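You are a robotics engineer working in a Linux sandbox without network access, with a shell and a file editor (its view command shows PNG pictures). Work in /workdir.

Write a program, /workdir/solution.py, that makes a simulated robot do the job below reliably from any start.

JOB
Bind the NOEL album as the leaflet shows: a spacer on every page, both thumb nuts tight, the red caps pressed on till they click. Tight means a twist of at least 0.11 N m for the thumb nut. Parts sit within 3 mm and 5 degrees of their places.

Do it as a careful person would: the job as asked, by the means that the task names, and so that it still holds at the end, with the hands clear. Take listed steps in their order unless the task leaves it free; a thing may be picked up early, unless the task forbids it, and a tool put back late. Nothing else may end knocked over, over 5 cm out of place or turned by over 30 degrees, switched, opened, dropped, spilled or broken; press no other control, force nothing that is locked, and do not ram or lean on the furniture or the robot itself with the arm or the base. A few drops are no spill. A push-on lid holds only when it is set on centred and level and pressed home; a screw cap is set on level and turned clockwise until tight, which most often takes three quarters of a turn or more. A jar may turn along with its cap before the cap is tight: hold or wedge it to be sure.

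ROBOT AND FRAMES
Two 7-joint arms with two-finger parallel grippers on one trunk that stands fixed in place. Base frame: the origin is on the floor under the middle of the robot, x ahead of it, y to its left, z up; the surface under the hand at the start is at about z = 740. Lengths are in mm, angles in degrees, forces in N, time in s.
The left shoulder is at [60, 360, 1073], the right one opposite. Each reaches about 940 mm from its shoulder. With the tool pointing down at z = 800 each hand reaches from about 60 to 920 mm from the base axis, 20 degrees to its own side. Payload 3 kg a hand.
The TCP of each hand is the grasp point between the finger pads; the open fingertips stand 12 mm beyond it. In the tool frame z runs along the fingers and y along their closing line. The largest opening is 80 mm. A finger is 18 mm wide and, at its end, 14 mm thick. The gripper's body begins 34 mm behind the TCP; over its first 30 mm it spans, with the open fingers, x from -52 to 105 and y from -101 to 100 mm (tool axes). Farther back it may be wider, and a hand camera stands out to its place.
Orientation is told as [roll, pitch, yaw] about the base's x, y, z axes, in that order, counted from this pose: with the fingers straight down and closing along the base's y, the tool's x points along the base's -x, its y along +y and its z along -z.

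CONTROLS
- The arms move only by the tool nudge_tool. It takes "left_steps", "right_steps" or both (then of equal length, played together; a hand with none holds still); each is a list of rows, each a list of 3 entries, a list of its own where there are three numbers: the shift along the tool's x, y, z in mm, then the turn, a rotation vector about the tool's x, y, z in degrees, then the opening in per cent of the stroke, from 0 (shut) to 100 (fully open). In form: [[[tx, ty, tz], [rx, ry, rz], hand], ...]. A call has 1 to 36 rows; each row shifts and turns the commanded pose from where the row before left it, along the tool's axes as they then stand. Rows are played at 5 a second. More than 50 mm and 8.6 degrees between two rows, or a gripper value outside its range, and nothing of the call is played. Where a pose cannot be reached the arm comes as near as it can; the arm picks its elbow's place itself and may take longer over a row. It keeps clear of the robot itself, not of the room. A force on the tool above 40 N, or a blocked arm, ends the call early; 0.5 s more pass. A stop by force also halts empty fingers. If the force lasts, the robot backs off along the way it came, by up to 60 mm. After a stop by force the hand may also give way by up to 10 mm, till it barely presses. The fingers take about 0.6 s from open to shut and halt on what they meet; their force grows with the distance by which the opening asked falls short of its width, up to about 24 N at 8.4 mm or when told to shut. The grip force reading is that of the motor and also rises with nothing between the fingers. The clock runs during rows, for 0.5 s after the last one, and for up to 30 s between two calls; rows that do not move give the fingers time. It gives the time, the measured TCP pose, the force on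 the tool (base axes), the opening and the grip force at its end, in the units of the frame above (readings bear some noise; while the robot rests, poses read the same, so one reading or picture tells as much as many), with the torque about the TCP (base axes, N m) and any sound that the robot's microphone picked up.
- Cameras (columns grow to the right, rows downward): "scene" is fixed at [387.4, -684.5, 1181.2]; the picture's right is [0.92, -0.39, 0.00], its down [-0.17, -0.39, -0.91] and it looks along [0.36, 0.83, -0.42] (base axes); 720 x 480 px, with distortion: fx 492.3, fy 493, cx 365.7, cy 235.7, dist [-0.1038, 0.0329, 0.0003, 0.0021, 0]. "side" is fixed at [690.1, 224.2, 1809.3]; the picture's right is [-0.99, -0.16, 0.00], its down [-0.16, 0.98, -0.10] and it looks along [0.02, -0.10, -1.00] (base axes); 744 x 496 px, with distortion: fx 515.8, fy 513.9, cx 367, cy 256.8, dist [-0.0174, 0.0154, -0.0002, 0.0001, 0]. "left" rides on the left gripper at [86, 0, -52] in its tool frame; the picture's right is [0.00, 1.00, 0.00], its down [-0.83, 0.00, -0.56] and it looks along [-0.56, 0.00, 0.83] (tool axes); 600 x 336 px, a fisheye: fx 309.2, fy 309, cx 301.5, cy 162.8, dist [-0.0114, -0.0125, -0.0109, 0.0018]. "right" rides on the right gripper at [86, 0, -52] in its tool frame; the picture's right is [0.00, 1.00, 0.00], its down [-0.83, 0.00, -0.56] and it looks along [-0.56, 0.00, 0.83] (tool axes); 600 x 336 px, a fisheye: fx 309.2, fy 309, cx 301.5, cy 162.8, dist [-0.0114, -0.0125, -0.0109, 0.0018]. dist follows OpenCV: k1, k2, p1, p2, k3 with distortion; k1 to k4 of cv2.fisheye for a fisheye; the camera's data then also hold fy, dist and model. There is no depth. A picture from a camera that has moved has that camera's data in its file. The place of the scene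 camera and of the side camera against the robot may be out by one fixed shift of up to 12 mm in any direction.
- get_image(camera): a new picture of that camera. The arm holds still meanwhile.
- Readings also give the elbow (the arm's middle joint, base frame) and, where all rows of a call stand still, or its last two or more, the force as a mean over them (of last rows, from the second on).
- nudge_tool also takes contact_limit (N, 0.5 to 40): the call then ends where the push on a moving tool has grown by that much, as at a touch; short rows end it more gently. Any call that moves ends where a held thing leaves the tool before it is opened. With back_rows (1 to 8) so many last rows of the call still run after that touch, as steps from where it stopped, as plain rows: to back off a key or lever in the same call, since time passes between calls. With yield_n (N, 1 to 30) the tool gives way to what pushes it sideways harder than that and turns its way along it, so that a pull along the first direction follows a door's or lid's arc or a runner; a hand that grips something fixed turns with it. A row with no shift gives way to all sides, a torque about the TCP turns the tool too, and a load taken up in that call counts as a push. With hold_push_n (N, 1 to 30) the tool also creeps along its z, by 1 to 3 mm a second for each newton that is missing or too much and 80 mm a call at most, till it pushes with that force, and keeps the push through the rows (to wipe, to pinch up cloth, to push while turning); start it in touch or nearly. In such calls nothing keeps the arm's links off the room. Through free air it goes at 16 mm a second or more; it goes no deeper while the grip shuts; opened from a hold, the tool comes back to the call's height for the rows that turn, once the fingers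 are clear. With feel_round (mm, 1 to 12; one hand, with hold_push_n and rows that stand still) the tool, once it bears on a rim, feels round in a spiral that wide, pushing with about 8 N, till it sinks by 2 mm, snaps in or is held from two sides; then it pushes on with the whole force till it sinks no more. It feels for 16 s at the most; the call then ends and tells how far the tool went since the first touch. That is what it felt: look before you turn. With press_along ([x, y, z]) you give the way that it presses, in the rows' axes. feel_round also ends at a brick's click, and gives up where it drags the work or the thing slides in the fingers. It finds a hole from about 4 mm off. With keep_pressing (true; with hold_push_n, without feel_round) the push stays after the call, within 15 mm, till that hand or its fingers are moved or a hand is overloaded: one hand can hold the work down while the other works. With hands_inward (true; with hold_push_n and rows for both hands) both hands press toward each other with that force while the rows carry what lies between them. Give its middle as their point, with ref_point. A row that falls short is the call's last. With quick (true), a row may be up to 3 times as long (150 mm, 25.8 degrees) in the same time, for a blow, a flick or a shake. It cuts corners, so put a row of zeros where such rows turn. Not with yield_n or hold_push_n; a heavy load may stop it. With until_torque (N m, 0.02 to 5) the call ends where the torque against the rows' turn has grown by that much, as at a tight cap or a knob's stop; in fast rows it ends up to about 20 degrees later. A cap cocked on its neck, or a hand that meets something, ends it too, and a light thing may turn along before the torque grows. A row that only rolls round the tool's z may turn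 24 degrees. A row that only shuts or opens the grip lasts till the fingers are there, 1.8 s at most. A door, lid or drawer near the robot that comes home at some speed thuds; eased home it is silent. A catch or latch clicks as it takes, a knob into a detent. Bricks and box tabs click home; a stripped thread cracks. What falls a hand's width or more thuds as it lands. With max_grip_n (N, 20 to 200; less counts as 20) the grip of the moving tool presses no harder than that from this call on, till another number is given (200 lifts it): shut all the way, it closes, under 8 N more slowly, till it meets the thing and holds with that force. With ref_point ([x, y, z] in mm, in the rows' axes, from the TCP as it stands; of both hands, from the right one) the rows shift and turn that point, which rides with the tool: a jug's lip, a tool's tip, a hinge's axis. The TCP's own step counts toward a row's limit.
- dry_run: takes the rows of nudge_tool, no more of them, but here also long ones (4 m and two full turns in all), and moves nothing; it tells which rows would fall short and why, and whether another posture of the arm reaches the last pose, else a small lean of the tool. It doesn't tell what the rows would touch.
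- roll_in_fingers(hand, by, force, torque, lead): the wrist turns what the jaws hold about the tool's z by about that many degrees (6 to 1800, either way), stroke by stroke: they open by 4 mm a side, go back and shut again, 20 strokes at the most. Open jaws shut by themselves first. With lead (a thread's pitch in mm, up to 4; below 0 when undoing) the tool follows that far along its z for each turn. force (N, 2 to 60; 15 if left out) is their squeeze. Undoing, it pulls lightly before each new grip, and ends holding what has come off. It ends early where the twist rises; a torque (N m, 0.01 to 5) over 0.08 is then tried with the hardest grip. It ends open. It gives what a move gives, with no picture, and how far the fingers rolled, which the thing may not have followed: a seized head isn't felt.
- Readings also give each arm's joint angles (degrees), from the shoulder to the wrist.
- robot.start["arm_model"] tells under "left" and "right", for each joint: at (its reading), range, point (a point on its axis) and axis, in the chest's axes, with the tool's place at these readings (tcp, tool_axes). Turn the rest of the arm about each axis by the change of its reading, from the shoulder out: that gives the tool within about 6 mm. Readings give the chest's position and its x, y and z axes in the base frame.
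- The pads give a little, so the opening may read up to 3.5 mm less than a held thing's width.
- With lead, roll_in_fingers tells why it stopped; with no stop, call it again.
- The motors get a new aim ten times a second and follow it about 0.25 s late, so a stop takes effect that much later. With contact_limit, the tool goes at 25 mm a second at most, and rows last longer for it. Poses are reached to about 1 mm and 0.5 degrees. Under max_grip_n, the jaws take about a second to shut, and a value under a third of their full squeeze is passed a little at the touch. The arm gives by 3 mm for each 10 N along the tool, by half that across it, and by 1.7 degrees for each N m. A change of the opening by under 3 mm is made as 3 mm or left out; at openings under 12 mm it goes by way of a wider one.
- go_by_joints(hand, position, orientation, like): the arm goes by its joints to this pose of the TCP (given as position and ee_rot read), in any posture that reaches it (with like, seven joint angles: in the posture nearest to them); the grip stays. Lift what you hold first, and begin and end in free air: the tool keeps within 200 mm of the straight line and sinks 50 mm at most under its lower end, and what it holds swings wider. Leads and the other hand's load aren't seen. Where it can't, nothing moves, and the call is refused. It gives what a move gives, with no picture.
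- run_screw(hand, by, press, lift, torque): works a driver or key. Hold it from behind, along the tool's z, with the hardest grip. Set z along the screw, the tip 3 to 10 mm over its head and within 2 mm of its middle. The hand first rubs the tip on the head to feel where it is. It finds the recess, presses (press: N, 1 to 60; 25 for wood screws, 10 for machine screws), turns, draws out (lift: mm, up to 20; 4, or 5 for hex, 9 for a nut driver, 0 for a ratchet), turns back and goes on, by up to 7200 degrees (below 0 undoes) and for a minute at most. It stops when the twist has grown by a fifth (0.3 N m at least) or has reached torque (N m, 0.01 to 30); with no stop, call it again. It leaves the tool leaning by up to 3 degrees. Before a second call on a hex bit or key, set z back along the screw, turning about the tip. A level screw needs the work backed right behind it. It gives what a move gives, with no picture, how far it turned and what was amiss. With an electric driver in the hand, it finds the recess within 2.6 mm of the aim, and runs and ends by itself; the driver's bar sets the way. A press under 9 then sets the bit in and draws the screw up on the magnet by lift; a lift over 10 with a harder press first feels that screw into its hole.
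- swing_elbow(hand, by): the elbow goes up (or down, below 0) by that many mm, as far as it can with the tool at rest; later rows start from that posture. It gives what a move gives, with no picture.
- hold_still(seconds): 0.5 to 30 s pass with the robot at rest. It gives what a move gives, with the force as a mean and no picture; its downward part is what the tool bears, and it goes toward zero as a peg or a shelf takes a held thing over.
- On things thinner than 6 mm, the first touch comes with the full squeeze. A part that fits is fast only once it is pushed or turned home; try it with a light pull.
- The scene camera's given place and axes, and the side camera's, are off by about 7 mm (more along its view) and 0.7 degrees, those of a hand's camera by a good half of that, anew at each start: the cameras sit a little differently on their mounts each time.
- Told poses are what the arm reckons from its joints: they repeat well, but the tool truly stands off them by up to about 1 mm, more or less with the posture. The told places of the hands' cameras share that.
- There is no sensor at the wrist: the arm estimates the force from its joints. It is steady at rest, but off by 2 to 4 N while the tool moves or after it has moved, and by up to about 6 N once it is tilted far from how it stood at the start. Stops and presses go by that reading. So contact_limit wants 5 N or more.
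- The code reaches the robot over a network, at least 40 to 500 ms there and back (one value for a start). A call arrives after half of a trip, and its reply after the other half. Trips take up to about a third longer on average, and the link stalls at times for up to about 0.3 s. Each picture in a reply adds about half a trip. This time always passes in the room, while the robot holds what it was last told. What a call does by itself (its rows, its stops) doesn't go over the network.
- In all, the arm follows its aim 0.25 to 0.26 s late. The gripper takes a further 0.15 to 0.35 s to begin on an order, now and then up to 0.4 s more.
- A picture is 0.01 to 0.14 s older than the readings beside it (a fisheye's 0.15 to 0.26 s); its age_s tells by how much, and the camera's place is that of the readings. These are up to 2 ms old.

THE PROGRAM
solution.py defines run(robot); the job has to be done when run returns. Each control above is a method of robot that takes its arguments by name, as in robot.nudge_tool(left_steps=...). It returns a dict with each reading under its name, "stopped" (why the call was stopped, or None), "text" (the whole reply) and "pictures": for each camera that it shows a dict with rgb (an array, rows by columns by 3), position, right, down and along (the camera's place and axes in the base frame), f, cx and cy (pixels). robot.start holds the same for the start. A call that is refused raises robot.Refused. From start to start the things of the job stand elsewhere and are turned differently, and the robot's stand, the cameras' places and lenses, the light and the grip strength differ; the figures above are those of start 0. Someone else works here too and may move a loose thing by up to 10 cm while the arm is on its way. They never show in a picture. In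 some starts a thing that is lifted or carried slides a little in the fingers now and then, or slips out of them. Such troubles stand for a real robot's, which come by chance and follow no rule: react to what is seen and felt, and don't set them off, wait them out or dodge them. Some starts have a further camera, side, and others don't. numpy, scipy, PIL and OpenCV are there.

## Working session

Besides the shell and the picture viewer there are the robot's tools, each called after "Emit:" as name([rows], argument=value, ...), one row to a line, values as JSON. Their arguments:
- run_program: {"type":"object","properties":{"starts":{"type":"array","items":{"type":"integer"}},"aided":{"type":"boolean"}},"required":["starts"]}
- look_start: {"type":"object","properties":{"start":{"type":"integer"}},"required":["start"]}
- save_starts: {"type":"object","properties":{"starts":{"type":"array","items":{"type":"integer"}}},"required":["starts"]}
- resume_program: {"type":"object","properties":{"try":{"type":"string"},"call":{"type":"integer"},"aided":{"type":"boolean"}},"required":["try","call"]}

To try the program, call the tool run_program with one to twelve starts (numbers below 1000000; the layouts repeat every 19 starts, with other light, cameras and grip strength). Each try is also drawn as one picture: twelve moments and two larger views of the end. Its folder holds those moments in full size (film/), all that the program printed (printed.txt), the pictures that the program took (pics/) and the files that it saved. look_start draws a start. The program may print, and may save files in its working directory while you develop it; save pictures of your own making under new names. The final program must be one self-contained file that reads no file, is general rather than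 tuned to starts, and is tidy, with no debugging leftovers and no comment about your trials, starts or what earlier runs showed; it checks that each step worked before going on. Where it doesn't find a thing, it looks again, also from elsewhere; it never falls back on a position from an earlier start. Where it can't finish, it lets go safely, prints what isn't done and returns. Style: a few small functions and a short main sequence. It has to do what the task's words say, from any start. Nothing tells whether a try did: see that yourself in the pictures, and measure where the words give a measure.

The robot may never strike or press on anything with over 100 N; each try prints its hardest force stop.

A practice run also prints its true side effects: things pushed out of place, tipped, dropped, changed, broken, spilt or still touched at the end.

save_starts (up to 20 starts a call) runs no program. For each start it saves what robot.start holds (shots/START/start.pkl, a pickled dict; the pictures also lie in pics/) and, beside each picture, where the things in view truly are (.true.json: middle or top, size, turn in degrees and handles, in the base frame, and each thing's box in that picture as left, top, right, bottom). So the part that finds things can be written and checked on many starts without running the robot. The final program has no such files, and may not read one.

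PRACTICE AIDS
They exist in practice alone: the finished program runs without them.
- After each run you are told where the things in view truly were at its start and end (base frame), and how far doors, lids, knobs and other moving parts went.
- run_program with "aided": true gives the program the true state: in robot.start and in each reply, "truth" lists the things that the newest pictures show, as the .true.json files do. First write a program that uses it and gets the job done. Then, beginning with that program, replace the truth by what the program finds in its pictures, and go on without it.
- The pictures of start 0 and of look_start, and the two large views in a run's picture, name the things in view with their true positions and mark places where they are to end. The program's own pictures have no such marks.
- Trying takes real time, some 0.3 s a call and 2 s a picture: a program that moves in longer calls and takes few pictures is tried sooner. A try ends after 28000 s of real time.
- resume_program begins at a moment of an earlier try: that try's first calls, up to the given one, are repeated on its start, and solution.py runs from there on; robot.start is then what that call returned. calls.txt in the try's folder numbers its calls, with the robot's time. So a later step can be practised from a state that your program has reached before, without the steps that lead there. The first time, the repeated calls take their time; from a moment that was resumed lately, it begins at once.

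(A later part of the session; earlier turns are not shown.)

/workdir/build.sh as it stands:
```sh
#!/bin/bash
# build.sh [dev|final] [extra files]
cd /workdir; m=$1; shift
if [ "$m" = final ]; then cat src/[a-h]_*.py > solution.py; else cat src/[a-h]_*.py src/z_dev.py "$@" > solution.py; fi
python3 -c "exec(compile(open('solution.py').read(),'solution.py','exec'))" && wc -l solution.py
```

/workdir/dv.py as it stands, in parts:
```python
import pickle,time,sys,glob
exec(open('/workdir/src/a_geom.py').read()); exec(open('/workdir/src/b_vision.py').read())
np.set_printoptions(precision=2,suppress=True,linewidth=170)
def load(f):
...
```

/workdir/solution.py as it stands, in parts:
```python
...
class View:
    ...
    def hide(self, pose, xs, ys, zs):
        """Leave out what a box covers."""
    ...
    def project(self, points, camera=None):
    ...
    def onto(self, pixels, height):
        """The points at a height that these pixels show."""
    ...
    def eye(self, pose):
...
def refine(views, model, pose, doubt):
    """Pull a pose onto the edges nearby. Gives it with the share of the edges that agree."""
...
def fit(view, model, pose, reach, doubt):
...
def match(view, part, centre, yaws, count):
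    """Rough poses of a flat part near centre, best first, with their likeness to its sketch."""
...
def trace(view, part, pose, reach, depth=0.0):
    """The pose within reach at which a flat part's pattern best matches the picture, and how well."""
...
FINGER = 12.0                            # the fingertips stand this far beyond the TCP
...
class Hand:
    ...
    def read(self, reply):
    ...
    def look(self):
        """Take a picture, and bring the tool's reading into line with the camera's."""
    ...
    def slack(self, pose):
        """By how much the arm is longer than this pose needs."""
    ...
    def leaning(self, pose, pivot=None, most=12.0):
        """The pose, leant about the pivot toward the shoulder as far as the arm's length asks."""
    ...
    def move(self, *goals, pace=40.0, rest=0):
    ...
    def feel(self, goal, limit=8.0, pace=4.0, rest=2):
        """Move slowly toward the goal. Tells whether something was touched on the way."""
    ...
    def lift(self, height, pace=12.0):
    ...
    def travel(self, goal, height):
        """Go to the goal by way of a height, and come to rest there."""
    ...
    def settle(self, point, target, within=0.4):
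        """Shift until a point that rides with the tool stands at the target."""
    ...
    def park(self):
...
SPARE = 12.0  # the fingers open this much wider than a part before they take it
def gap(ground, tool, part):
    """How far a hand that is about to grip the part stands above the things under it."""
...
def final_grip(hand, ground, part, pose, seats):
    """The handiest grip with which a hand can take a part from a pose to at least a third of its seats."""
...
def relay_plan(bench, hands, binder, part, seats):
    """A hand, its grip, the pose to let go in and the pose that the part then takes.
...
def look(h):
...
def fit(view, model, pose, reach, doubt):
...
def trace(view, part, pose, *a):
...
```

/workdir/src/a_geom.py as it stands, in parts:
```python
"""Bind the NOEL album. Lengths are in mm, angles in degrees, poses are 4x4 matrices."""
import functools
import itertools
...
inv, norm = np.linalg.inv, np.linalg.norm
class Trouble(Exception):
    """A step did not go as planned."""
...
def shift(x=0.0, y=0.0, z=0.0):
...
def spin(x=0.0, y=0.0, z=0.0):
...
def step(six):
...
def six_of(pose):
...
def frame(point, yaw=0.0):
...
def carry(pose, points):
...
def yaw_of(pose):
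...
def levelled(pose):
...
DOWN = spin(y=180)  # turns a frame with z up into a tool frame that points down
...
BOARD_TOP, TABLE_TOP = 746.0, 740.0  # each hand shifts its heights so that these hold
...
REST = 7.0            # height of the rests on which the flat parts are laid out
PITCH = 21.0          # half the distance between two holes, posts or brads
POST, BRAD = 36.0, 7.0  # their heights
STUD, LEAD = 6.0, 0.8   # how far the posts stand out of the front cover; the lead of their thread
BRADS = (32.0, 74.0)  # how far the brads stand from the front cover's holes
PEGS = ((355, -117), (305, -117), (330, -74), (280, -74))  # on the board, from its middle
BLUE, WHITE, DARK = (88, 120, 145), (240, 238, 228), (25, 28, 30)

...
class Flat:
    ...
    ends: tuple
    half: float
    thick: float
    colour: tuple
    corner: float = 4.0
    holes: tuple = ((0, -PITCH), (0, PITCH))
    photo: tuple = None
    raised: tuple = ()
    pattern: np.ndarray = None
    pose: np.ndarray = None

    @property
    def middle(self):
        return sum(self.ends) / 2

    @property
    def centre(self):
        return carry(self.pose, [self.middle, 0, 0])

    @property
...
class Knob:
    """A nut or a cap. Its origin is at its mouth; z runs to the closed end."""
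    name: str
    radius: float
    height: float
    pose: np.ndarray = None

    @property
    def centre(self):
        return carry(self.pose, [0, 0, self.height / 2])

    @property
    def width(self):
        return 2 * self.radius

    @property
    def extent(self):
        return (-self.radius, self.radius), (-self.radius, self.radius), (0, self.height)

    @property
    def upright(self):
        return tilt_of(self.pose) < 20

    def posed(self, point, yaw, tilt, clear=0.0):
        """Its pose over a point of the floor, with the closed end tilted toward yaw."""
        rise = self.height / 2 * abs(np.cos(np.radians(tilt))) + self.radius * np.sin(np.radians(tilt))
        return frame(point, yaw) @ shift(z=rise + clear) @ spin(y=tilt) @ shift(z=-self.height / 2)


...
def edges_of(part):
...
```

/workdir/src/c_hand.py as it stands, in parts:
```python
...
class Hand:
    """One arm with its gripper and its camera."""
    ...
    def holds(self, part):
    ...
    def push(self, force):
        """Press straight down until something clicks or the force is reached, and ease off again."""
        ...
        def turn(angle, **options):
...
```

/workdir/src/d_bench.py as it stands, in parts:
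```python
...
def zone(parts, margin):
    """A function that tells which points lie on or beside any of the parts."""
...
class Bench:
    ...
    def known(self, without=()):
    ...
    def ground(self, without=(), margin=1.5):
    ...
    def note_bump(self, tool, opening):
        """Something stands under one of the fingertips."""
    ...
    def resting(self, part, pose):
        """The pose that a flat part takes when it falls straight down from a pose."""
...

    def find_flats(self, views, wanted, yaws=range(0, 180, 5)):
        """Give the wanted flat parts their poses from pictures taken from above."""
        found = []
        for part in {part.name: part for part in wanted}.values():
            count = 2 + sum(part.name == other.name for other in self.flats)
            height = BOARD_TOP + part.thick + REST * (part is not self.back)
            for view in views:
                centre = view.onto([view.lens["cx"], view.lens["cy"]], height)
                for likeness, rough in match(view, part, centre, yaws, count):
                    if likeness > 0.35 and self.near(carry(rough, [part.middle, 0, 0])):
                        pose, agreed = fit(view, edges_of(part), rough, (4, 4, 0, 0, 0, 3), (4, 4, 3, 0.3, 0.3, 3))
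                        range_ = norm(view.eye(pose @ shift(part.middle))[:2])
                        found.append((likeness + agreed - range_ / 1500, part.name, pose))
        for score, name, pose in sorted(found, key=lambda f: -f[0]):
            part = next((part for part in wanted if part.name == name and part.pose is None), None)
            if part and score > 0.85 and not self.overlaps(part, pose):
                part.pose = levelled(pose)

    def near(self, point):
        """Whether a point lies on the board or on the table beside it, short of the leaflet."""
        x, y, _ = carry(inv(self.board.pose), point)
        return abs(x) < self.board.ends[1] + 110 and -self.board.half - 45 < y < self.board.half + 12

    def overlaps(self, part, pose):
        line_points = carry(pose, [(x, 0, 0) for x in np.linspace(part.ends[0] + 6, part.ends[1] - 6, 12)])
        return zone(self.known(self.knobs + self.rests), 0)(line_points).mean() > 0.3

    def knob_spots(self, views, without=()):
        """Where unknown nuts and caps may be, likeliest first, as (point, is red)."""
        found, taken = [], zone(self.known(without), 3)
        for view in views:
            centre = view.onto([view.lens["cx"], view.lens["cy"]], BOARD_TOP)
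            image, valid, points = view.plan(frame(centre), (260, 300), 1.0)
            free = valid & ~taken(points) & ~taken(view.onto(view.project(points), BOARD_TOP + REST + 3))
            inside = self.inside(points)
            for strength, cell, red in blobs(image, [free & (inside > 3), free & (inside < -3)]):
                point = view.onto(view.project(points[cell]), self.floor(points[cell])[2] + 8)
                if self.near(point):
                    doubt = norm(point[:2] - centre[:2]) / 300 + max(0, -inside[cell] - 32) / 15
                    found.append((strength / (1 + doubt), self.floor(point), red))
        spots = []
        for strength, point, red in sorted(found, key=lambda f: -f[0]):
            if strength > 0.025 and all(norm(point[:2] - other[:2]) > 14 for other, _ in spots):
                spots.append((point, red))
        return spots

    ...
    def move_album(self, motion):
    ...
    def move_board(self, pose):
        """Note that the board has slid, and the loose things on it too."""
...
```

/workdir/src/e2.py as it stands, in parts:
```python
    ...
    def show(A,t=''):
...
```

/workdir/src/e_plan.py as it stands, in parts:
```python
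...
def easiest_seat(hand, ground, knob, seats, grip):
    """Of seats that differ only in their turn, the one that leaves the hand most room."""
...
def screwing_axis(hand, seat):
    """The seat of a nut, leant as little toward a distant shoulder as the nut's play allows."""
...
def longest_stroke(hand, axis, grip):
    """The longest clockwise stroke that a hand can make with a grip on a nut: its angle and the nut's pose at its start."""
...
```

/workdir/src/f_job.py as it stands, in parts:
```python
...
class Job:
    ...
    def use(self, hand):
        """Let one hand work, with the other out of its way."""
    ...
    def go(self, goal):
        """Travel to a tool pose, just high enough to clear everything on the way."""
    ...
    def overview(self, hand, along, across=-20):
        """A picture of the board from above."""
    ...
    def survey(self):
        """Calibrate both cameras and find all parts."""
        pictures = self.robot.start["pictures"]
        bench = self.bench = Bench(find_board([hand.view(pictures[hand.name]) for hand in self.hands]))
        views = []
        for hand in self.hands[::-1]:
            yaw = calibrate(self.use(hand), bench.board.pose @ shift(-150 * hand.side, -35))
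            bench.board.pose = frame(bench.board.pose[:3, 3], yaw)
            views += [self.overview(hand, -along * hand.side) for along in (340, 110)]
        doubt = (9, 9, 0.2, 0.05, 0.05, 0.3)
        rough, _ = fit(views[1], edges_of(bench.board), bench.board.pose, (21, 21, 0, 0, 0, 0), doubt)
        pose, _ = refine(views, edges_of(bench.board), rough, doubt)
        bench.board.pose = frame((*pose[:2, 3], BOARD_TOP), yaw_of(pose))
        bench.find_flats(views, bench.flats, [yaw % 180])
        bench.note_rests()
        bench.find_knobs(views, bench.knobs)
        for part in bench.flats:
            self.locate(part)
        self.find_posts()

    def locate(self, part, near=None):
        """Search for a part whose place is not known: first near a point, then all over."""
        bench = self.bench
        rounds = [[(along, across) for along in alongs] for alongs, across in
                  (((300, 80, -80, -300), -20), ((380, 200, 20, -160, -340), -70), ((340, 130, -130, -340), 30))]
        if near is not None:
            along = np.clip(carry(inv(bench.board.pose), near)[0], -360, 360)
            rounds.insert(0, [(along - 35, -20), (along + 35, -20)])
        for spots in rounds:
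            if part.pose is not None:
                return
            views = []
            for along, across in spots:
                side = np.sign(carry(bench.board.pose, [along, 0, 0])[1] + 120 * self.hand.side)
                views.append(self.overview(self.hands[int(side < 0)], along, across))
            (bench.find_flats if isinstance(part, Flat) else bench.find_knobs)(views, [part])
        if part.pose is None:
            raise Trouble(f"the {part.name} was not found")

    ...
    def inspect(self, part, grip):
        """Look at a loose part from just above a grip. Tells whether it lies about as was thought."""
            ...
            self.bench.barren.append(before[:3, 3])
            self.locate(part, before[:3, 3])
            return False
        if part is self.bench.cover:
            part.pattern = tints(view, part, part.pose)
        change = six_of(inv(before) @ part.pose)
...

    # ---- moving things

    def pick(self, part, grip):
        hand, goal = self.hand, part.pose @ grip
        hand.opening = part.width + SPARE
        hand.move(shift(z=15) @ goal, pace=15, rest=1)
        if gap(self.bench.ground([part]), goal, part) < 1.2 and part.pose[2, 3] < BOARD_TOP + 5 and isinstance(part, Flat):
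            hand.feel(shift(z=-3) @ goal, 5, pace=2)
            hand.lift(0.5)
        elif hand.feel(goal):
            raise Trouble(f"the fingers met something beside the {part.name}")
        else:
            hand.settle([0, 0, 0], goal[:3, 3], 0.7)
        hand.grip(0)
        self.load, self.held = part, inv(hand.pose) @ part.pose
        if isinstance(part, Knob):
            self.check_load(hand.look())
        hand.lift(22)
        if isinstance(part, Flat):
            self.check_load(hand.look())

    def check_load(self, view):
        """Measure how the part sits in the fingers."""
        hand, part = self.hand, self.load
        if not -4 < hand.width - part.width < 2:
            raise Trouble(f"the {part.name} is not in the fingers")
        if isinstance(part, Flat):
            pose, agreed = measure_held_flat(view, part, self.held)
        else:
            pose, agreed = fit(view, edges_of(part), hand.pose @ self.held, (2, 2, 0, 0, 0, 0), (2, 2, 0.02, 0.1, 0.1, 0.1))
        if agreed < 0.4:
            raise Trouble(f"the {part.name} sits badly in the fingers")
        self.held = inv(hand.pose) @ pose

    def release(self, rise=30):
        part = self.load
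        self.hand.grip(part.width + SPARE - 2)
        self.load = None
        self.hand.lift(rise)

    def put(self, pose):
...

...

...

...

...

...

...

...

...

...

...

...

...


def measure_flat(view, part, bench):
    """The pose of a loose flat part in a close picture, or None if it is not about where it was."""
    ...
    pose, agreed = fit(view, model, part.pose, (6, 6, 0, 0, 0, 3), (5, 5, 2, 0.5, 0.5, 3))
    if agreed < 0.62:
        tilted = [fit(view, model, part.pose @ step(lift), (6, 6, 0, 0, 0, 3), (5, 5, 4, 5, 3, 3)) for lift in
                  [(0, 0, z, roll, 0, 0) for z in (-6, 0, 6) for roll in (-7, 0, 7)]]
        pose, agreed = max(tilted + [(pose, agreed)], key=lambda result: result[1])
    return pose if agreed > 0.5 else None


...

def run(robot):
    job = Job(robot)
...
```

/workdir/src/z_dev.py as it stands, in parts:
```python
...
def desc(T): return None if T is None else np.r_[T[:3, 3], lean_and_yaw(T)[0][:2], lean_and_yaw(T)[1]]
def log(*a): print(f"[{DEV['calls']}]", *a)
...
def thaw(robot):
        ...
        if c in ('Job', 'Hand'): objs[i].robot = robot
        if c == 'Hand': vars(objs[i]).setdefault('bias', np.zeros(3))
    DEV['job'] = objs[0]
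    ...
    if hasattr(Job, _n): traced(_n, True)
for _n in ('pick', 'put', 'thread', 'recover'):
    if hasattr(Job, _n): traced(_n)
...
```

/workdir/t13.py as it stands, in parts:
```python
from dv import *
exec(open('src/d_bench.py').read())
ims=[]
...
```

```bash
cd /workdir && python3 - <<'E'
def sub(path, old, new, count=1):
    s=open(path).read(); assert old in s, (path, old[:50]); open(path,'w').write(s.replace(old,new,count))
s=open('src/f_job.py').read()
meas=s[s.index('def measure_flat('):s.index('def run(robot)')]
open('src/d_measure.py','w').write('\n\n# ------------------------------------------------------------------ close looks\n\n'+meas.rstrip()+'\n')
sub('src/d_measure.py','''    if agreed < 0.62:
        tilted = [fit(view, model, part.pose @ step(lift), (6, 6, 0, 0, 0, 3), (5, 5, 4, 5, 3, 3)) for lift in
                  [(0, 0, z, roll, 0, 0) for z in (-6, 0, 6) for roll in (-7, 0, 7)]]
''','''    if agreed < 0.62 or part.fallen:
        guesses = [part.pose @ shift(z=z) @ spin(roll) for z in (-6, 0, 6) for roll in (-7, 0, 7)] + [bench.resting(part, pose)]
        tilted = [fit(view, model, guess, (6, 6, 0, 0, 0, 3), (5, 5, 4, 5, 3, 3)) for guess in guesses]
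''')
sub('src/a_geom.py','''    pattern: np.ndarray = None
    pose: np.ndarray = None
''','''    pattern: np.ndarray = None
    pose: np.ndarray = None
    fallen: bool = False
''')
sub('src/a_geom.py','''    height: float
    pose: np.ndarray = None
''','''    height: float
    pose: np.ndarray = None
    fallen: bool = False
''')
sub('src/a_geom.py','import functools','import contextlib\nimport functools')
s=open('src/d_bench.py').read()
a,b=s.index('    def find_flats('),s.index('    def near(')
s=s[:a]+'''    def fit_flat(self, view, part, rough):
        """Refine a rough pose from above, trying also how the part would lie on what is there."""
        pose, agreed = fit(view, edges_of(part), rough, (4, 4, 0, 0, 0, 3), (4, 4, 3, 0.3, 0.3, 3))
        results = [(levelled(pose), agreed)]
        if self.rests:
            pixel = view.project(carry(rough, [part.middle, 0, 0]))
            for _ in range(2):
                rough = self.resting(part, rough)
                centre = carry(rough, [part.middle, 0, 0])
                rough = shift(*view.onto(pixel, centre[2]) - centre) @ rough
            results.append(fit(view, edges_of(part), rough, (9, 5, 0, 0, 0, 3), (5, 5, 3, 3, 2, 3)))
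        return max(results, key=lambda result: result[1])

    def find_flats(self, views, wanted, yaws=range(0, 180, 5)):
        """Give the wanted flat parts their poses from pictures taken from above."""
        found = []
        for part, view in itertools.product({part.name: part for part in wanted}.values(), views):
            count = 2 + sum(part.name == other.name for other in self.flats)
            centre = view.onto([view.lens["cx"], view.lens["cy"]], BOARD_TOP + part.thick + REST * (part is not self.back))
            for likeness, rough in match(view, part, centre, yaws, count):
                if likeness > 0.35 and self.near(carry(rough, [part.middle, 0, 0])):
                    pose, agreed = self.fit_flat(view, part, rough)
                    found.append((likeness + agreed - norm(view.eye(pose @ shift(part.middle))[:2]) / 1500, part.name, pose))
        for score, name, pose in sorted(found, key=lambda f: -f[0]):
            part = next((part for part in wanted if part.name == name and part.pose is None), None)
            if part and score > 0.85 and not self.taken(part, pose):
                part.pose = pose

'''+s[b:]
a,b=s.index('    def overlaps('),s.index('    def knob_spots(')
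s=s[:a]+'''    def taken(self, part, pose):
        """Whether a known part lies at that pose. One that fell may lie on others."""
        others = self.known(self.knobs + self.rests)
        if part.fallen:
            return any(norm((other.pose - pose)[:2, 3]) < 12 for other in others if part in self.spacers)
        middle_line = carry(pose, [(x, 0, 0) for x in np.linspace(part.ends[0] + 6, part.ends[1] - 6, 12)])
        return zone(others, 0)(middle_line).mean() > 0.3

'''+s[b:]
open('src/d_bench.py','w').write(s)

s=open('src/f_job.py').read()
head=s[:s.index('    # ---- moving things')]
head=head.replace('''        pose, _ = refine(views, edges_of(bench.board), rough, doubt)
        bench.board.pose = frame((*pose[:2, 3], BOARD_TOP), yaw_of(pose))
''','''        bench.move_board(refine(views, edges_of(bench.board), rough, doubt)[0])
''').replace('''    def locate(self''','''    def follow_board(self):
        """The board is loose: see where it has slid to."""
        board = self.bench.board
        view = self.overview(self.hand, -300 * self.hand.side)
        pose, agreed = fit(view, edges_of(board), board.pose, (15, 15, 0, 0, 0, 2), (9, 9, 0.2, 0.05, 0.05, 1))
        if agreed > 0.5:
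            self.bench.move_board(pose)

    def locate(self''')
open('src/f_job.py','w').write(head+'''    # ---- moving things

    def pick(self, part, grip):
        hand, bench, goal = self.hand, self.bench, part.pose @ grip
        hand.opening = part.width + SPARE
        hand.move(shift(z=15) @ goal, pace=15, rest=1)
        bare = isinstance(part, Flat) and goal[2, 3] - FINGER < BOARD_TOP + 1.5
        if not (hand.feel(shift(z=-3) @ goal, 5, pace=2) if bare else hand.feel(goal)):
            hand.settle([0, 0, 0], goal[:3, 3], 0.7)
        elif hand.pose[2, 3] < goal[2, 3] + 1.5:
            hand.lift(0.5)
        else:
            bench.note_bump(hand.pose, hand.width)
            raise Trouble(f"the fingers met something beside the {part.name}")
        hand.grip(0)
        if not hand.holds(part):
            raise Trouble(f"the fingers missed the {part.name}")
        self.load, self.held, part.fallen, bench.bumps = part, inv(hand.pose) @ part.pose, False, []
        if isinstance(part, Knob):
            self.check_load(hand.look())
        hand.lift(22)
        if isinstance(part, Flat):
            self.check_load(hand.look())

    def check_load(self, view):
        """Measure how the part sits in the fingers."""
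        hand, part = self.hand, self.load
        if not hand.holds(part):
            raise Trouble(f"the {part.name} is not in the fingers")
        pose, agreed = (measure_held_flat if isinstance(part, Flat) else measure_held_knob)(view, part, self.held)
        if agreed < 0.4:
            raise Trouble(f"the {part.name} sits badly in the fingers")
        self.held = inv(hand.pose) @ pose

    def release(self, rise=30):
        self.hand.grip(self.load.width + SPARE - 2)
        self.load = None
        self.hand.lift(rise)

    def put(self, pose, stand):
        """Set the load down in a pose, from which it comes to stand in another."""
        hand = self.hand
        self.go(hand.leaning(shift(z=14) @ pose @ inv(self.held)))
        with contextlib.suppress(Trouble):
            self.check_load(hand.look())
        hand.feel(shift(z=0.4) @ hand.leaning(pose @ inv(self.held)), 6)
        self.load.pose = stand
        self.release()

    def relay(self, part, seats):
        """Bring a part to a better place, if there is a way to. It stays if it is not where it was thought."""
        hands = sorted(self.hands, key=lambda hand: -hand.slack(shift(*part.centre) @ DOWN))
        plan = relay_plan(self.bench, hands, self.binder, part, seats)
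        if plan:
            hand, grip, release, stand = plan
            self.use(hand)
            if self.inspect(part, grip):
                self.pick(part, grip)
                self.put(release, stand)
        return plan is not None

    def make_room(self, part):
        """Move the nut or cap that is most in the way of a part, or else the part itself."""
        bench = self.bench
        busy = bench.busy([])
        knobs = [knob for knob in bench.known(bench.flats + bench.rests + bench.bound)
                 if busy(knob.centre) or norm(knob.centre - part.centre) < 45]
        if bench.bumps:
            bench.bumps = []
        elif not any(self.relay(knob, []) for knob in sorted(knobs, key=lambda knob: norm(knob.centre - part.centre))):
            raise Trouble(f"there is no way to take the {part.name}")

    def fetch(self, part, seats):
        """Get a part into the binding hand, held so that it can go to one of its seats."""
        for _ in range(12):
            self.locate(part)
            if isinstance(part, Flat) and part.middle == 0 and part.pose[:3, 0] @ seats[0][:3, 0] < 0:
                part.pose = part.pose @ spin(z=180)
            grip = final_grip(self.binder, self.bench.ground([part]), part, part.pose, seats)
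            if grip is not None:
                self.use(self.binder)
                if self.inspect(part, grip):
                    return self.pick(part, grip)
            elif not self.relay(part, seats):
                self.make_room(part)
        raise Trouble(f"the {part.name} could not be fetched")

    # ---- mishaps

    def let_go(self):
        """Put back what the hand still holds and get it clear. Gives the part that it has lost, if any."""
        hand, part = self.hand, self.load
        if part and hand.holds(part):
            hand.grip(0)
        if part and hand.holds(part):
            return self.put(part.pose, part.pose)
        if part:
            self.load, part.pose, part.fallen = None, None, True
        hand.grip(max(hand.opening, hand.width + 10))
        hand.lift(30)
        return part

    def recover(self):
        spot = self.hand.pose[:3, 3]
        lost = self.let_go()
        self.follow_board()
        self.bench.barren = []
        if lost:
            self.locate(lost, spot)

    def attempt(self, action, *args):
        """Carry out a step, again if it goes wrong. Tells whether it was done."""
        for tries in range(8):
            try:
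                if tries:
                    self.recover()
                action(*args)
                return True
            except (Trouble, self.robot.Refused) as trouble:
                print("Mishap:", trouble)
        return False

    def stand_clear(self):
        with contextlib.suppress(Trouble, self.robot.Refused):
            self.let_go()
            self.hand.park()

    # ---- binding

    def aim(self, pose, lowest):
        """The tool pose that holds the load in a pose, leant enough to go on down to the lowest one."""
        tool = self.hand.leaning(lowest @ inv(self.held), lowest[:3, 3])
        return self.hand.leaning(shift(*pose[:3, 3] - lowest[:3, 3]) @ tool, pose[:3, 3])

    def follow_album(self, view, base):
        """The album has play in its jig: see where the posts or the front cover now are."""
        bench = self.bench
        if self.load:
            view.hide(self.hand.pose @ self.held, *self.load.extent)
        for part in set(bench.bound) & {bench.label, *bench.knobs}:
            view.hide(part.pose, *part.extent)
        for reach in (5, 14):
            if base is bench.cover:
                pose, agreed = trace(view, base, base.pose, reach + 1)
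            else:
                posts = functools.partial(post_edges, bottom=self.level + 1)
                pose, agreed = fit(view, posts, base.pose, (reach, reach, 0, 0, 0, 0), (4, 4, 0.7, 0.05, 0.05, 0.4))
            if agreed > 0.35:
                return bench.move_album(levelled(pose) @ inv(base.pose))
        raise Trouble("the album is not where it was")

    def hover(self, base, seat, over, aside):
        """Sight the load and the pins from aside, then hold it just over them. The poses are in the base's frame."""
        hand = self.hand
        self.go(self.aim(base.pose @ shift(*aside) @ over, base.pose @ seat))
        view = hand.look()
        self.check_load(view)
        self.follow_album(view, base)
        goal = self.aim(base.pose @ shift(z=2.5) @ over, base.pose @ seat)
        hand.move(goal, pace=12, rest=2)
        hand.settle(self.held[:3, 3], (goal @ self.held)[:3, 3])

    def thread(self, part, base, seat, tips, aside):
        """Lower a flat part over two pins of the base. The seat and the pins' tips are in the base's frame."""
        hand, over = self.hand, shift(z=tips + part.thick - seat[2, 3]) @ seat
        for _ in range(4):
            self.hover(base, seat, over, aside)
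            hand.feel(shift(z=-6.5) @ hand.pose, 6, pace=2)
            self.check_load(hand.look())
            if (inv(base.pose @ over) @ hand.pose @ self.held)[2, 3] < -2.2:
                break
            hand.lift(10)
        else:
            raise Trouble(f"the {part.name} did not go onto its pins")
        goal = self.aim(base.pose @ seat, base.pose @ seat)
        goal = shift(z=max(0.6, 1.0 - gap(self.bench.ground([part], 0.5), goal, part))) @ goal
        if goal[2, 3] < hand.pose[2, 3] - 1:
            hand.feel(goal, 10, pace=5, rest=0)
        part.pose = base.pose @ seat
        self.release(35)
        pose, agreed = measure_seated(hand.look(), part)
        if agreed < 0.35 or pose[2, 3] > part.pose[2, 3] + 2:
            raise Trouble(f"the {part.name} does not lie in its seat")
        self.bench.bound.append(part)
        if part is self.bench.cover:
            part.pose = levelled(pose)

    def stack(self, part):
        """Put a page, a spacer or the front cover on the posts."""
        back, seat = self.bench.back, shift(z=self.level + part.thick)
        self.fetch(part, [back.pose @ seat])
        self.thread(part, back, seat, POST, (24, 0, 6))
        self.level += part.thick

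    def label(self):
        """Put the label on the front cover's brads."""
        label, cover = self.bench.label, self.bench.cover
        seat = shift(np.mean(BRADS), 0, label.thick)
        self.fetch(label, [cover.pose @ seat])
        self.thread(label, cover, seat, BRAD, (30, 0, 25))

    def set_on(self, knob, seat, tip):
        """Bring the nut or cap in the fingers down until it touches its pin. The seat is in the front cover's frame."""
        hand, held = self.hand, self.held
        away = -22 * (seat @ inv(held))[:2, 0]
        self.hover(self.bench.cover, seat, shift(z=tip - seat[2, 3]) @ seat, (*away, 12))
        self.check_load(hand.look())
        if norm((self.held - held)[:3, 3]) > 0.9:
            raise Trouble(f"the {knob.name} slid in the fingers")
        hand.feel(shift(z=-8) @ hand.pose, 5, pace=1.5)

    def leave(self, knob, tip):
        """Take the nut or cap in the fingers as part of the album, if it has gone over the tip of its pin."""
        pose = self.hand.pose @ self.held
        if pose[2, 3] > self.bench.cover.pose[2, 3] + tip - 0.3:
            raise Trouble(f"the {knob.name} did not go onto its pin")
        knob.pose = levelled(pose)
        self.bench.bound.append(knob)
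        self.hand.grip(knob.width + SPARE - 2)
        self.load = None

    def gauge(self, knob, spot):
        """How high a nut or cap stands over its seat at a spot of the front cover."""
        bench = self.bench
        for _ in range(2):
            view = self.hand.look()
            self.follow_album(copy.deepcopy(view), bench.cover)
            seat = bench.cover.pose @ frame(spot)
            pose, agreed = fit(view, edges_of(knob), seat @ shift(z=2.5), (0, 0, 3, 0, 0, 0), (0.3, 0.3, 3, 0.1, 0.1, 0.1))
            if agreed > 0.4:
                knob.pose = shift(z=max(0, pose[2, 3] - seat[2, 3])) @ seat
                return pose[2, 3] - seat[2, 3]
            self.hand.lift(20)
        bench.bound.remove(knob)
        knob.fallen = True
        raise Trouble(f"the {knob.name} is not on its pin")

    def start_nut(self, nut, spot):
        """Set a thumb nut on the post at a spot of the front cover and give it its first turn."""
        hand, cover = self.binder, self.bench.cover
        axis = screwing_axis(hand, cover.pose @ frame(spot))
        self.fetch(nut, [axis @ spin(z=yaw) for yaw in range(0, 360, 15)])
        angle, start = longest_stroke(hand, axis, inv(self.held))
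        seat = inv(cover.pose) @ start
        self.set_on(nut, seat, STUD)
        hand.screw(cover.pose @ seat, angle, 0.25)
        self.leave(nut, STUD)

    def regrip(self, nut, spot):
        """Take a nut that is on its post anew. Gives its height, its axis and the angle that the hand can turn."""
        hand, cover = self.binder, self.bench.cover
        axis = screwing_axis(hand, cover.pose @ frame(spot))
        grips = [shift(z=3) @ spin(y=pitch) @ shift(z=FINGER) @ DOWN for pitch in (0, -4, -8)]
        angle, start, grip = max(((*longest_stroke(hand, axis, grip), grip) for grip in grips), key=lambda plan: plan[0])
        start = inv(cover.pose) @ start
        goal = shift(z=(nut.pose - axis)[2, 3]) @ cover.pose @ start @ grip
        hand.opening = nut.width + SPARE - 2
        if norm((goal - hand.pose)[:3, 3]) > 8:
            self.go(shift(z=25) @ goal)
            self.gauge(nut, spot)
            goal = shift(z=(nut.pose - axis)[2, 3]) @ cover.pose @ start @ grip
        hand.move(goal, pace=10, rest=2)
        height = self.gauge(nut, spot)
        goal = shift(z=max(height, 0)) @ cover.pose @ start @ grip
        hand.settle([0, 0, 0], goal[:3, 3])
        hand.grip(0)
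        return height, cover.pose @ start, angle

    def screw(self, nut, spot):
        """Screw a thumb nut down until it stalls twice running, or the fingers only slip on it."""
        hand, stalls, slipped = self.binder, 0, 0
        if nut not in self.bench.bound:
            self.start_nut(nut, spot)
        self.use(hand)
        for _ in range(30):
            height, axis, angle = self.regrip(nut, spot)
            down = height < 0.8
            stall = hand.screw(axis, angle, 0.17 if down else 0.25)
            hand.grip(nut.width + SPARE - 2)
            stalls = stalls + 1 if down and stall is not None and stall < 60 else 0
            slipped += down * (angle if stall is None else stall)
            if stalls == 2 or slipped > 700:
                hand.lift(30)
                return self.follow_board()
        raise Trouble("the thumb nut does not get tight")

    def press(self, cap, spot):
        """Press a cap onto the brad at a spot of the front cover until it clicks."""
        hand, cover, clicks = self.binder, self.bench.cover, self.binder.clicks
        seats = [frame(spot, yaw) for yaw in range(0, 360, 10)]
        if cap not in self.bench.bound:
            self.fetch(cap, [cover.pose @ seat for seat in seats])
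            seat = easiest_seat(hand, self.bench.ground([cap]), cap, [cover.pose @ seat for seat in seats], inv(self.held))
            self.set_on(cap, inv(cover.pose) @ seat, BRAD)
            hand.push(PUSH)
            self.leave(cap, BRAD)
            hand.lift(20)
        for tries in range(4):
            if self.gauge(cap, spot) < 0.9 and (hand.clicks > clicks or tries > 1):
                return
            self.tap(cap, spot)
        raise Trouble("the cap does not click home")

    def tap(self, cap, spot):
        """Press on the top of a cap with the fingers shut."""
        hand, tips = self.use(self.binder), shift(z=cap.height + FINGER) @ DOWN
        seats = [cap.pose @ spin(z=yaw) for yaw in range(0, 360, 10)]
        goal = hand.leaning(easiest_seat(hand, self.bench.ground(), cap, seats, tips) @ tips, cap.centre)
        hand.opening = 0
        hand.travel(shift(z=4) @ goal, goal[2, 3] + 8)
        hand.feel(shift(z=-3) @ goal, 5, pace=1.5)
        hand.push(30)
        hand.lift(12)
        hand.grip(30)


def run(robot):
    job = Job(robot)
    surveyed, bench = job.attempt(job.survey), job.bench
    spacers = sorted(bench.spacers, key=lambda spacer: -job.binder.side * spacer.centre[1]) if surveyed else bench.spacers
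    steps = [(part, job.stack, part) for part in [*itertools.chain(*zip(bench.pages, spacers)), bench.cover]]
    steps += [(nut, job.screw, nut, (0, y, 0)) for nut, y in zip(bench.nuts, (-PITCH, PITCH))]
    steps += [(bench.label, job.label)]
    steps += [(cap, job.press, cap, (x, 0, bench.label.thick)) for cap, x in zip(bench.caps, BRADS)]
    while surveyed and steps and job.attempt(*steps[0][1:]):
        steps.pop(0)
    job.stand_clear()
    print("Not done: " + ", ".join(part.name for part, *_ in steps) if steps else "The album is bound.")
''')
open('src/d_measure.py','a').write('''

def measure_held_knob(view, knob, held):
    return fit(view, edges_of(knob), view.tool @ held, (2, 2, 0, 0, 0, 0), (2, 2, 0.02, 0.1, 0.1, 0.1))


def measure_seated(view, part):
    """The pose of a flat part that should lie in its seat."""
    if part.pattern is not None:
        return trace(view, part, part.pose, 6, 3)
    return fit(view, edges_of(part), part.pose, (2, 2, 3, 0, 0, 0), (2, 2, 2, 0.5, 0.5, 0.5))
''')
sub('src/a_geom.py','import functools','import copy\nimport functools')
sub('src/a_geom.py',"BLUE, WHITE","PUSH = 28\nBLUE, WHITE")
E
./build.sh final && python3 -m pyflakes solution.py 2>&1 | head
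```

```text
1582 solution.py
python3.13: No module named pyflakes
```

```bash
cd /workdir && python3 - <<'E'
def sub(path, old, new, count=1):
    s=open(path).read(); assert old in s, (path, old[:50]); open(path,'w').write(s.replace(old,new,count))
sub('src/f_job.py','''        bench = self.bench
        if self.load:
            view.hide(''','''        bench, view = self.bench, copy.copy(view)
        view.clear = view.clear.copy()
        if self.load:
            view.hide(''')
sub('src/f_job.py','copy.deepcopy(view)','view')
sub('src/z_dev.py',"        if c == 'Hand': vars(objs[i]).setdefault('bias', np.zeros(3))","        if c == 'Hand': vars(objs[i]).setdefault('bias', np.zeros(3)); vars(objs[i]).setdefault('clicks', 0)\n        if c == 'Bench': vars(objs[i]).setdefault('bumps', [])")
sub('src/z_dev.py',"for _n in ('pick', 'put', 'thread', 'recover'):","""def _wrap(cls, name, show):
    f = getattr(cls, name)
    def g(o, *a, **k):
        r = f(o, *a, **k); log('  ' + name, *show(o, r, *a)); return r
    setattr(cls, name, g)
_wrap(Hand, 'screw', lambda h, r, axis, angle, t: (angle, t, 'stall', r and round(r), 'F', h.force))
_wrap(Hand, 'push', lambda h, r, f: (h.pose[:3, 3], 'F', h.force, 'clicks', h.clicks))
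_wrap(Job, 'gauge', lambda j, r, *a: (round(r, 2),))
_wrap(Job, 'set_on', lambda j, r, *a: (six_of(inv(j.bench.cover.pose @ frame(a[1][:3, 3])) @ j.hand.pose @ j.held)[:3],))
_wrap(Job, 'follow_board', lambda j, r: (desc(j.bench.board.pose),))
_locate = Job.locate
def locate(job, part, near=None):
    lost = part.pose is None; _locate(job, part, near)
    if lost: log('  located', part.name, desc(part.pose), 'near', near)
Job.locate = locate
DROP = dict(p=0.0, left=0)
_go = Job.go
def go(job, goal):
    h = job.hand
    if job.load is None or DROP['left'] <= 0 or RNG.random() > DROP['p']: return _go(job, goal)
    DROP['left'] -= 1; play = h.play
    def broken(poses, **o):
        poses = [h.pose] + list(poses); k = int(RNG.integers(1, len(poses)))
        sixes = [six_of(inv(a) @ b).round(3).tolist() for a, b in zip(poses, poses[1:])][:k + 1][:36]
        h.read(h.robot.nudge_tool(**{h.name + '_steps': [[s[:3], s[3:], 0 if i < k - 1 else min(100, (job.load.width + 6) / 0.8)] for i, s in enumerate(sixes)]}))
        del h.play; h.grip(min(80, job.load.width + 8)); h.grip(0); log('  INJECTED DROP', job.load.name, 'row', k, 'of', len(poses), desc(h.pose @ job.held))
        raise Trouble('injected drop')
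    h.play = broken
    _go(job, goal)
Job.go = go
for _n in ('pick', 'put', 'thread', 'recover', 'tap'):""")
sub('src/z_dev.py',"def run(robot):\n    try:","def run(robot):\n    global RNG\n    RNG = np.random.default_rng(int(abs(robot.start.get('left_position', [1, 1])[1]) * 1000))\n    try:")
E
cat > src/x3.py <<'E'
_play=Hand.play
def play(h,poses,**o):
    r=_play(h,poses,**o)
    if sys._getframe(1).f_code.co_name=='push': log('     ',h.pose[:3,3],h.force)
    return r
Hand.play=play
def experiment(robot):
    global PUSH
    job=thaw(robot); b=job.bench; job.follow_board()
    job.attempt(job.label)
    job.attempt(job.press,b.caps[0],(BRADS[0],0,2))
    PUSH=3
    job.attempt(job.press,b.caps[1],(BRADS[1],0,2))
    job.attempt(job.screw,b.nuts[1],(0,PITCH,0))
    job.stand_clear()
E
python3 states.py 012_start1:331 && ./build.sh dev src/y_states.py src/x3.py
```

```text
1717 solution.py
```

Emit:
resume_program(try="012_start1", call=331)

```text
start 1: the program ran to its end; ended at 1547 s after 580 calls; force stops 0; side effects: none; picture: runs/014_start1/film.png
truly, at the start (base frame, mm): album page middle [840.0, 320.0, 756.0], turned -90.0 degrees; spacer strip middle [680.0, 125.0, 755.0], turned -90.0 degrees; album page middle [840.0, -240.0, 756.0], turned -90.0 degrees; spacer strip middle [680.0, 65.0, 755.0], turned -90.0 degrees; album page middle [750.0, 305.0, 756.0], turned -90.0 degrees; spacer strip middle [680.0, 5.0, 755.0], turned -90.0 degrees; album page middle [750.0, -225.0, 756.0], turned -90.0 degrees; spacer strip middle [680.0, -55.0, 755.0], turned -90.0 degrees; plaid front cover middle [655.0, 285.0, 758.0], turned -90.0 degrees; label plate middle [655.0, -170.0, 754.0], turned -90.0 degrees; thumb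 nut middle [687.0, -347.0, 752.0], turned 52.0 degrees; brad cap middle [593.0, -280.0, 744.0], turned 67.0 degrees; thumb nut middle [714.0, -90.0, 752.0], turned -164.0 degrees; brad cap middle [652.0, -369.0, 750.0], turned -147.0 degrees; project board middle [750.0, 35.0, 746.0], turned -90.0 degrees
truly, at the end (base frame, mm): album page middle [813.0, 36.0, 752.0], turned -91.0 degrees; spacer strip middle [813.0, 138.0, 753.0], turned -91.0 degrees; album page middle [813.0, 52.0, 759.0], turned -90.0 degrees; spacer strip middle [814.0, 138.0, 760.0], turned -90.0 degrees; album page middle [814.0, 68.0, 765.0], turned -90.0 degrees; spacer strip middle [813.0, 138.0, 766.0], turned -90.0 degrees; album page middle [814.0, 84.0, 771.0], turned -90.0 degrees; spacer strip middle [813.0, 138.0, 773.0], turned -89.0 degrees; plaid front cover middle [814.0, 100.0, 780.0], turned -89.0 degrees; label plate middle [814.0, 84.0, 779.0], turned -90.0 degrees; thumb nut middle [834.0, 138.0, 784.0], turned -28.0 degrees; brad cap middle [814.0, 106.0, 785.0], turned 15.0 degrees; thumb nut middle [792.0, 138.0, 784.0], turned -64.0 degrees; brad cap middle [815.0, 64.0, 785.0], turned 164.0 degrees; tea towel middle [922.0, -545.0, 761.0], its own corners [[1003.0, -654.0, 748.0], [925.0, -631.0, 748.0], [803.0, -463.0, 741.0], [987.0, -578.0, 773.0]], 20% lying open
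hanged by as much as was asked; the commanded pose now li
[790]   set_on [-0.02  0.09  4.12]
[793]   screw 127.5 0.25 stall None F [-0.2 -1.7  3.5]
[797]   #140 trace [0.26 0.   0.   0.3 ] 0.53
[797]   #140 gauge [ 0.03 -0.28  1.46  0.    0.   -0.  ] 0.69
[797]   gauge 3.96
[805]   screw 270 0.25 stall None F [-2.6  0.9  4.3]
[809]   #141 trace [-0.44  0.44  0.    0.3 ] 0.54
[809]   #141 gauge [ 0.1  -0.11  1.04  0.    0.01 -0.  ] 0.63
[809]   gauge 3.54
[814]   screw 270 0.25 stall None F [-1.6 -4.3  2.5]
[818]   #142 trace [-0.1  -0.18  0.    0.  ] 0.54
[818]   #142 gauge [ 0.05 -0.16  0.2   0.    0.   -0.  ] 0.7
[818]   gauge 2.7
[823]   screw 270 0.25 stall None F [-1.3 -1.2  1.3]
[827]   #143 trace [ 0.1  -0.06  0.    0.  ] 0.53
[827]   #143 gauge [ 0.1   0.01 -0.27 -0.    0.   -0.  ] 0.7
[827]   gauge 2.23
[835]   screw 270 0.25 stall None F [-1.1 -2.2  1.9]
[839]   #144 trace [-0.33  0.25  0.    0.  ] 0.53
[839]   #144 gauge [ 0.08 -0.08 -0.85  0.    0.   -0.  ] 0.71
[839]   gauge 1.65
[847]   screw 270 0.25 stall None F [-2.  -2.8  3.9]
[851]   #145 trace [ 2.33 -0.55  0.    0.  ] 0.53
[851]   #145 gauge [ 0.09  0.08 -1.57 -0.    0.01 -0.  ] 0.74
[851]   gauge 0.93
[856]   screw 270 0.25 stall None F [-0.1  1.1  1.9]
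[860]   #146 trace [0.27 0.17 0.   0.  ] 0.51
[860]   #146 gauge [ 0.08  0.15 -2.05 -0.    0.   -0.  ] 0.71
[860]   gauge 0.45
[868]   screw 270 0.17 stall None F [ 0.3 -1.9  1.9]
[872]   #147 trace [-0.04 -0.43  0.    0.  ] 0.51
[872]   #147 gauge [ 0.09  0.32 -2.73 -0.01  0.   -0.  ] 0.66
[872]   gauge -0.23
[876]   stop stopped in row 16 (left hand): the torque grew by the amount asked; the commanded pose is now the measured one
[879]   screw 270 0.17 stall 115 F [-1.  -1.4  3. ]
[882]   #148 trace [ 1.75  4.87  0.   -1.3 ] 0.42
[882]   #148 gauge [ 0.02  0.   -2.66 -0.    0.   -0.  ] 0.71
[882]   gauge -0.16
[888]   stop stopped in row 2 (left hand): the torque grew by the amount asked; the commanded pose is now the measured one
[891]   screw 270 0.17 stall 4 F [-1.4 -2.4  3.6]
[894]   #149 trace [-0.73 -1.77  0.    0.3 ] 0.5
[894]   #149 gauge [ 0.21  0.29 -2.5  -0.    0.   -0.  ] 0.71
[894]   gauge -0.0
[901]   stop stopped in row 4 (left hand): the torque grew by the amount asked; the commanded pose is now the measured one
[904]   screw 157.5 0.17 stall 22 F [ 2.3 -2.7  3.1]
[908]   #150 follow_board [ 2.56  4.27 -0.33  0.01 -0.04 -0.39] 0.95
[908]   follow_board [754.03  32.34 746.     0.     0.   -90.32]
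[911] END 1546.8 1574
```

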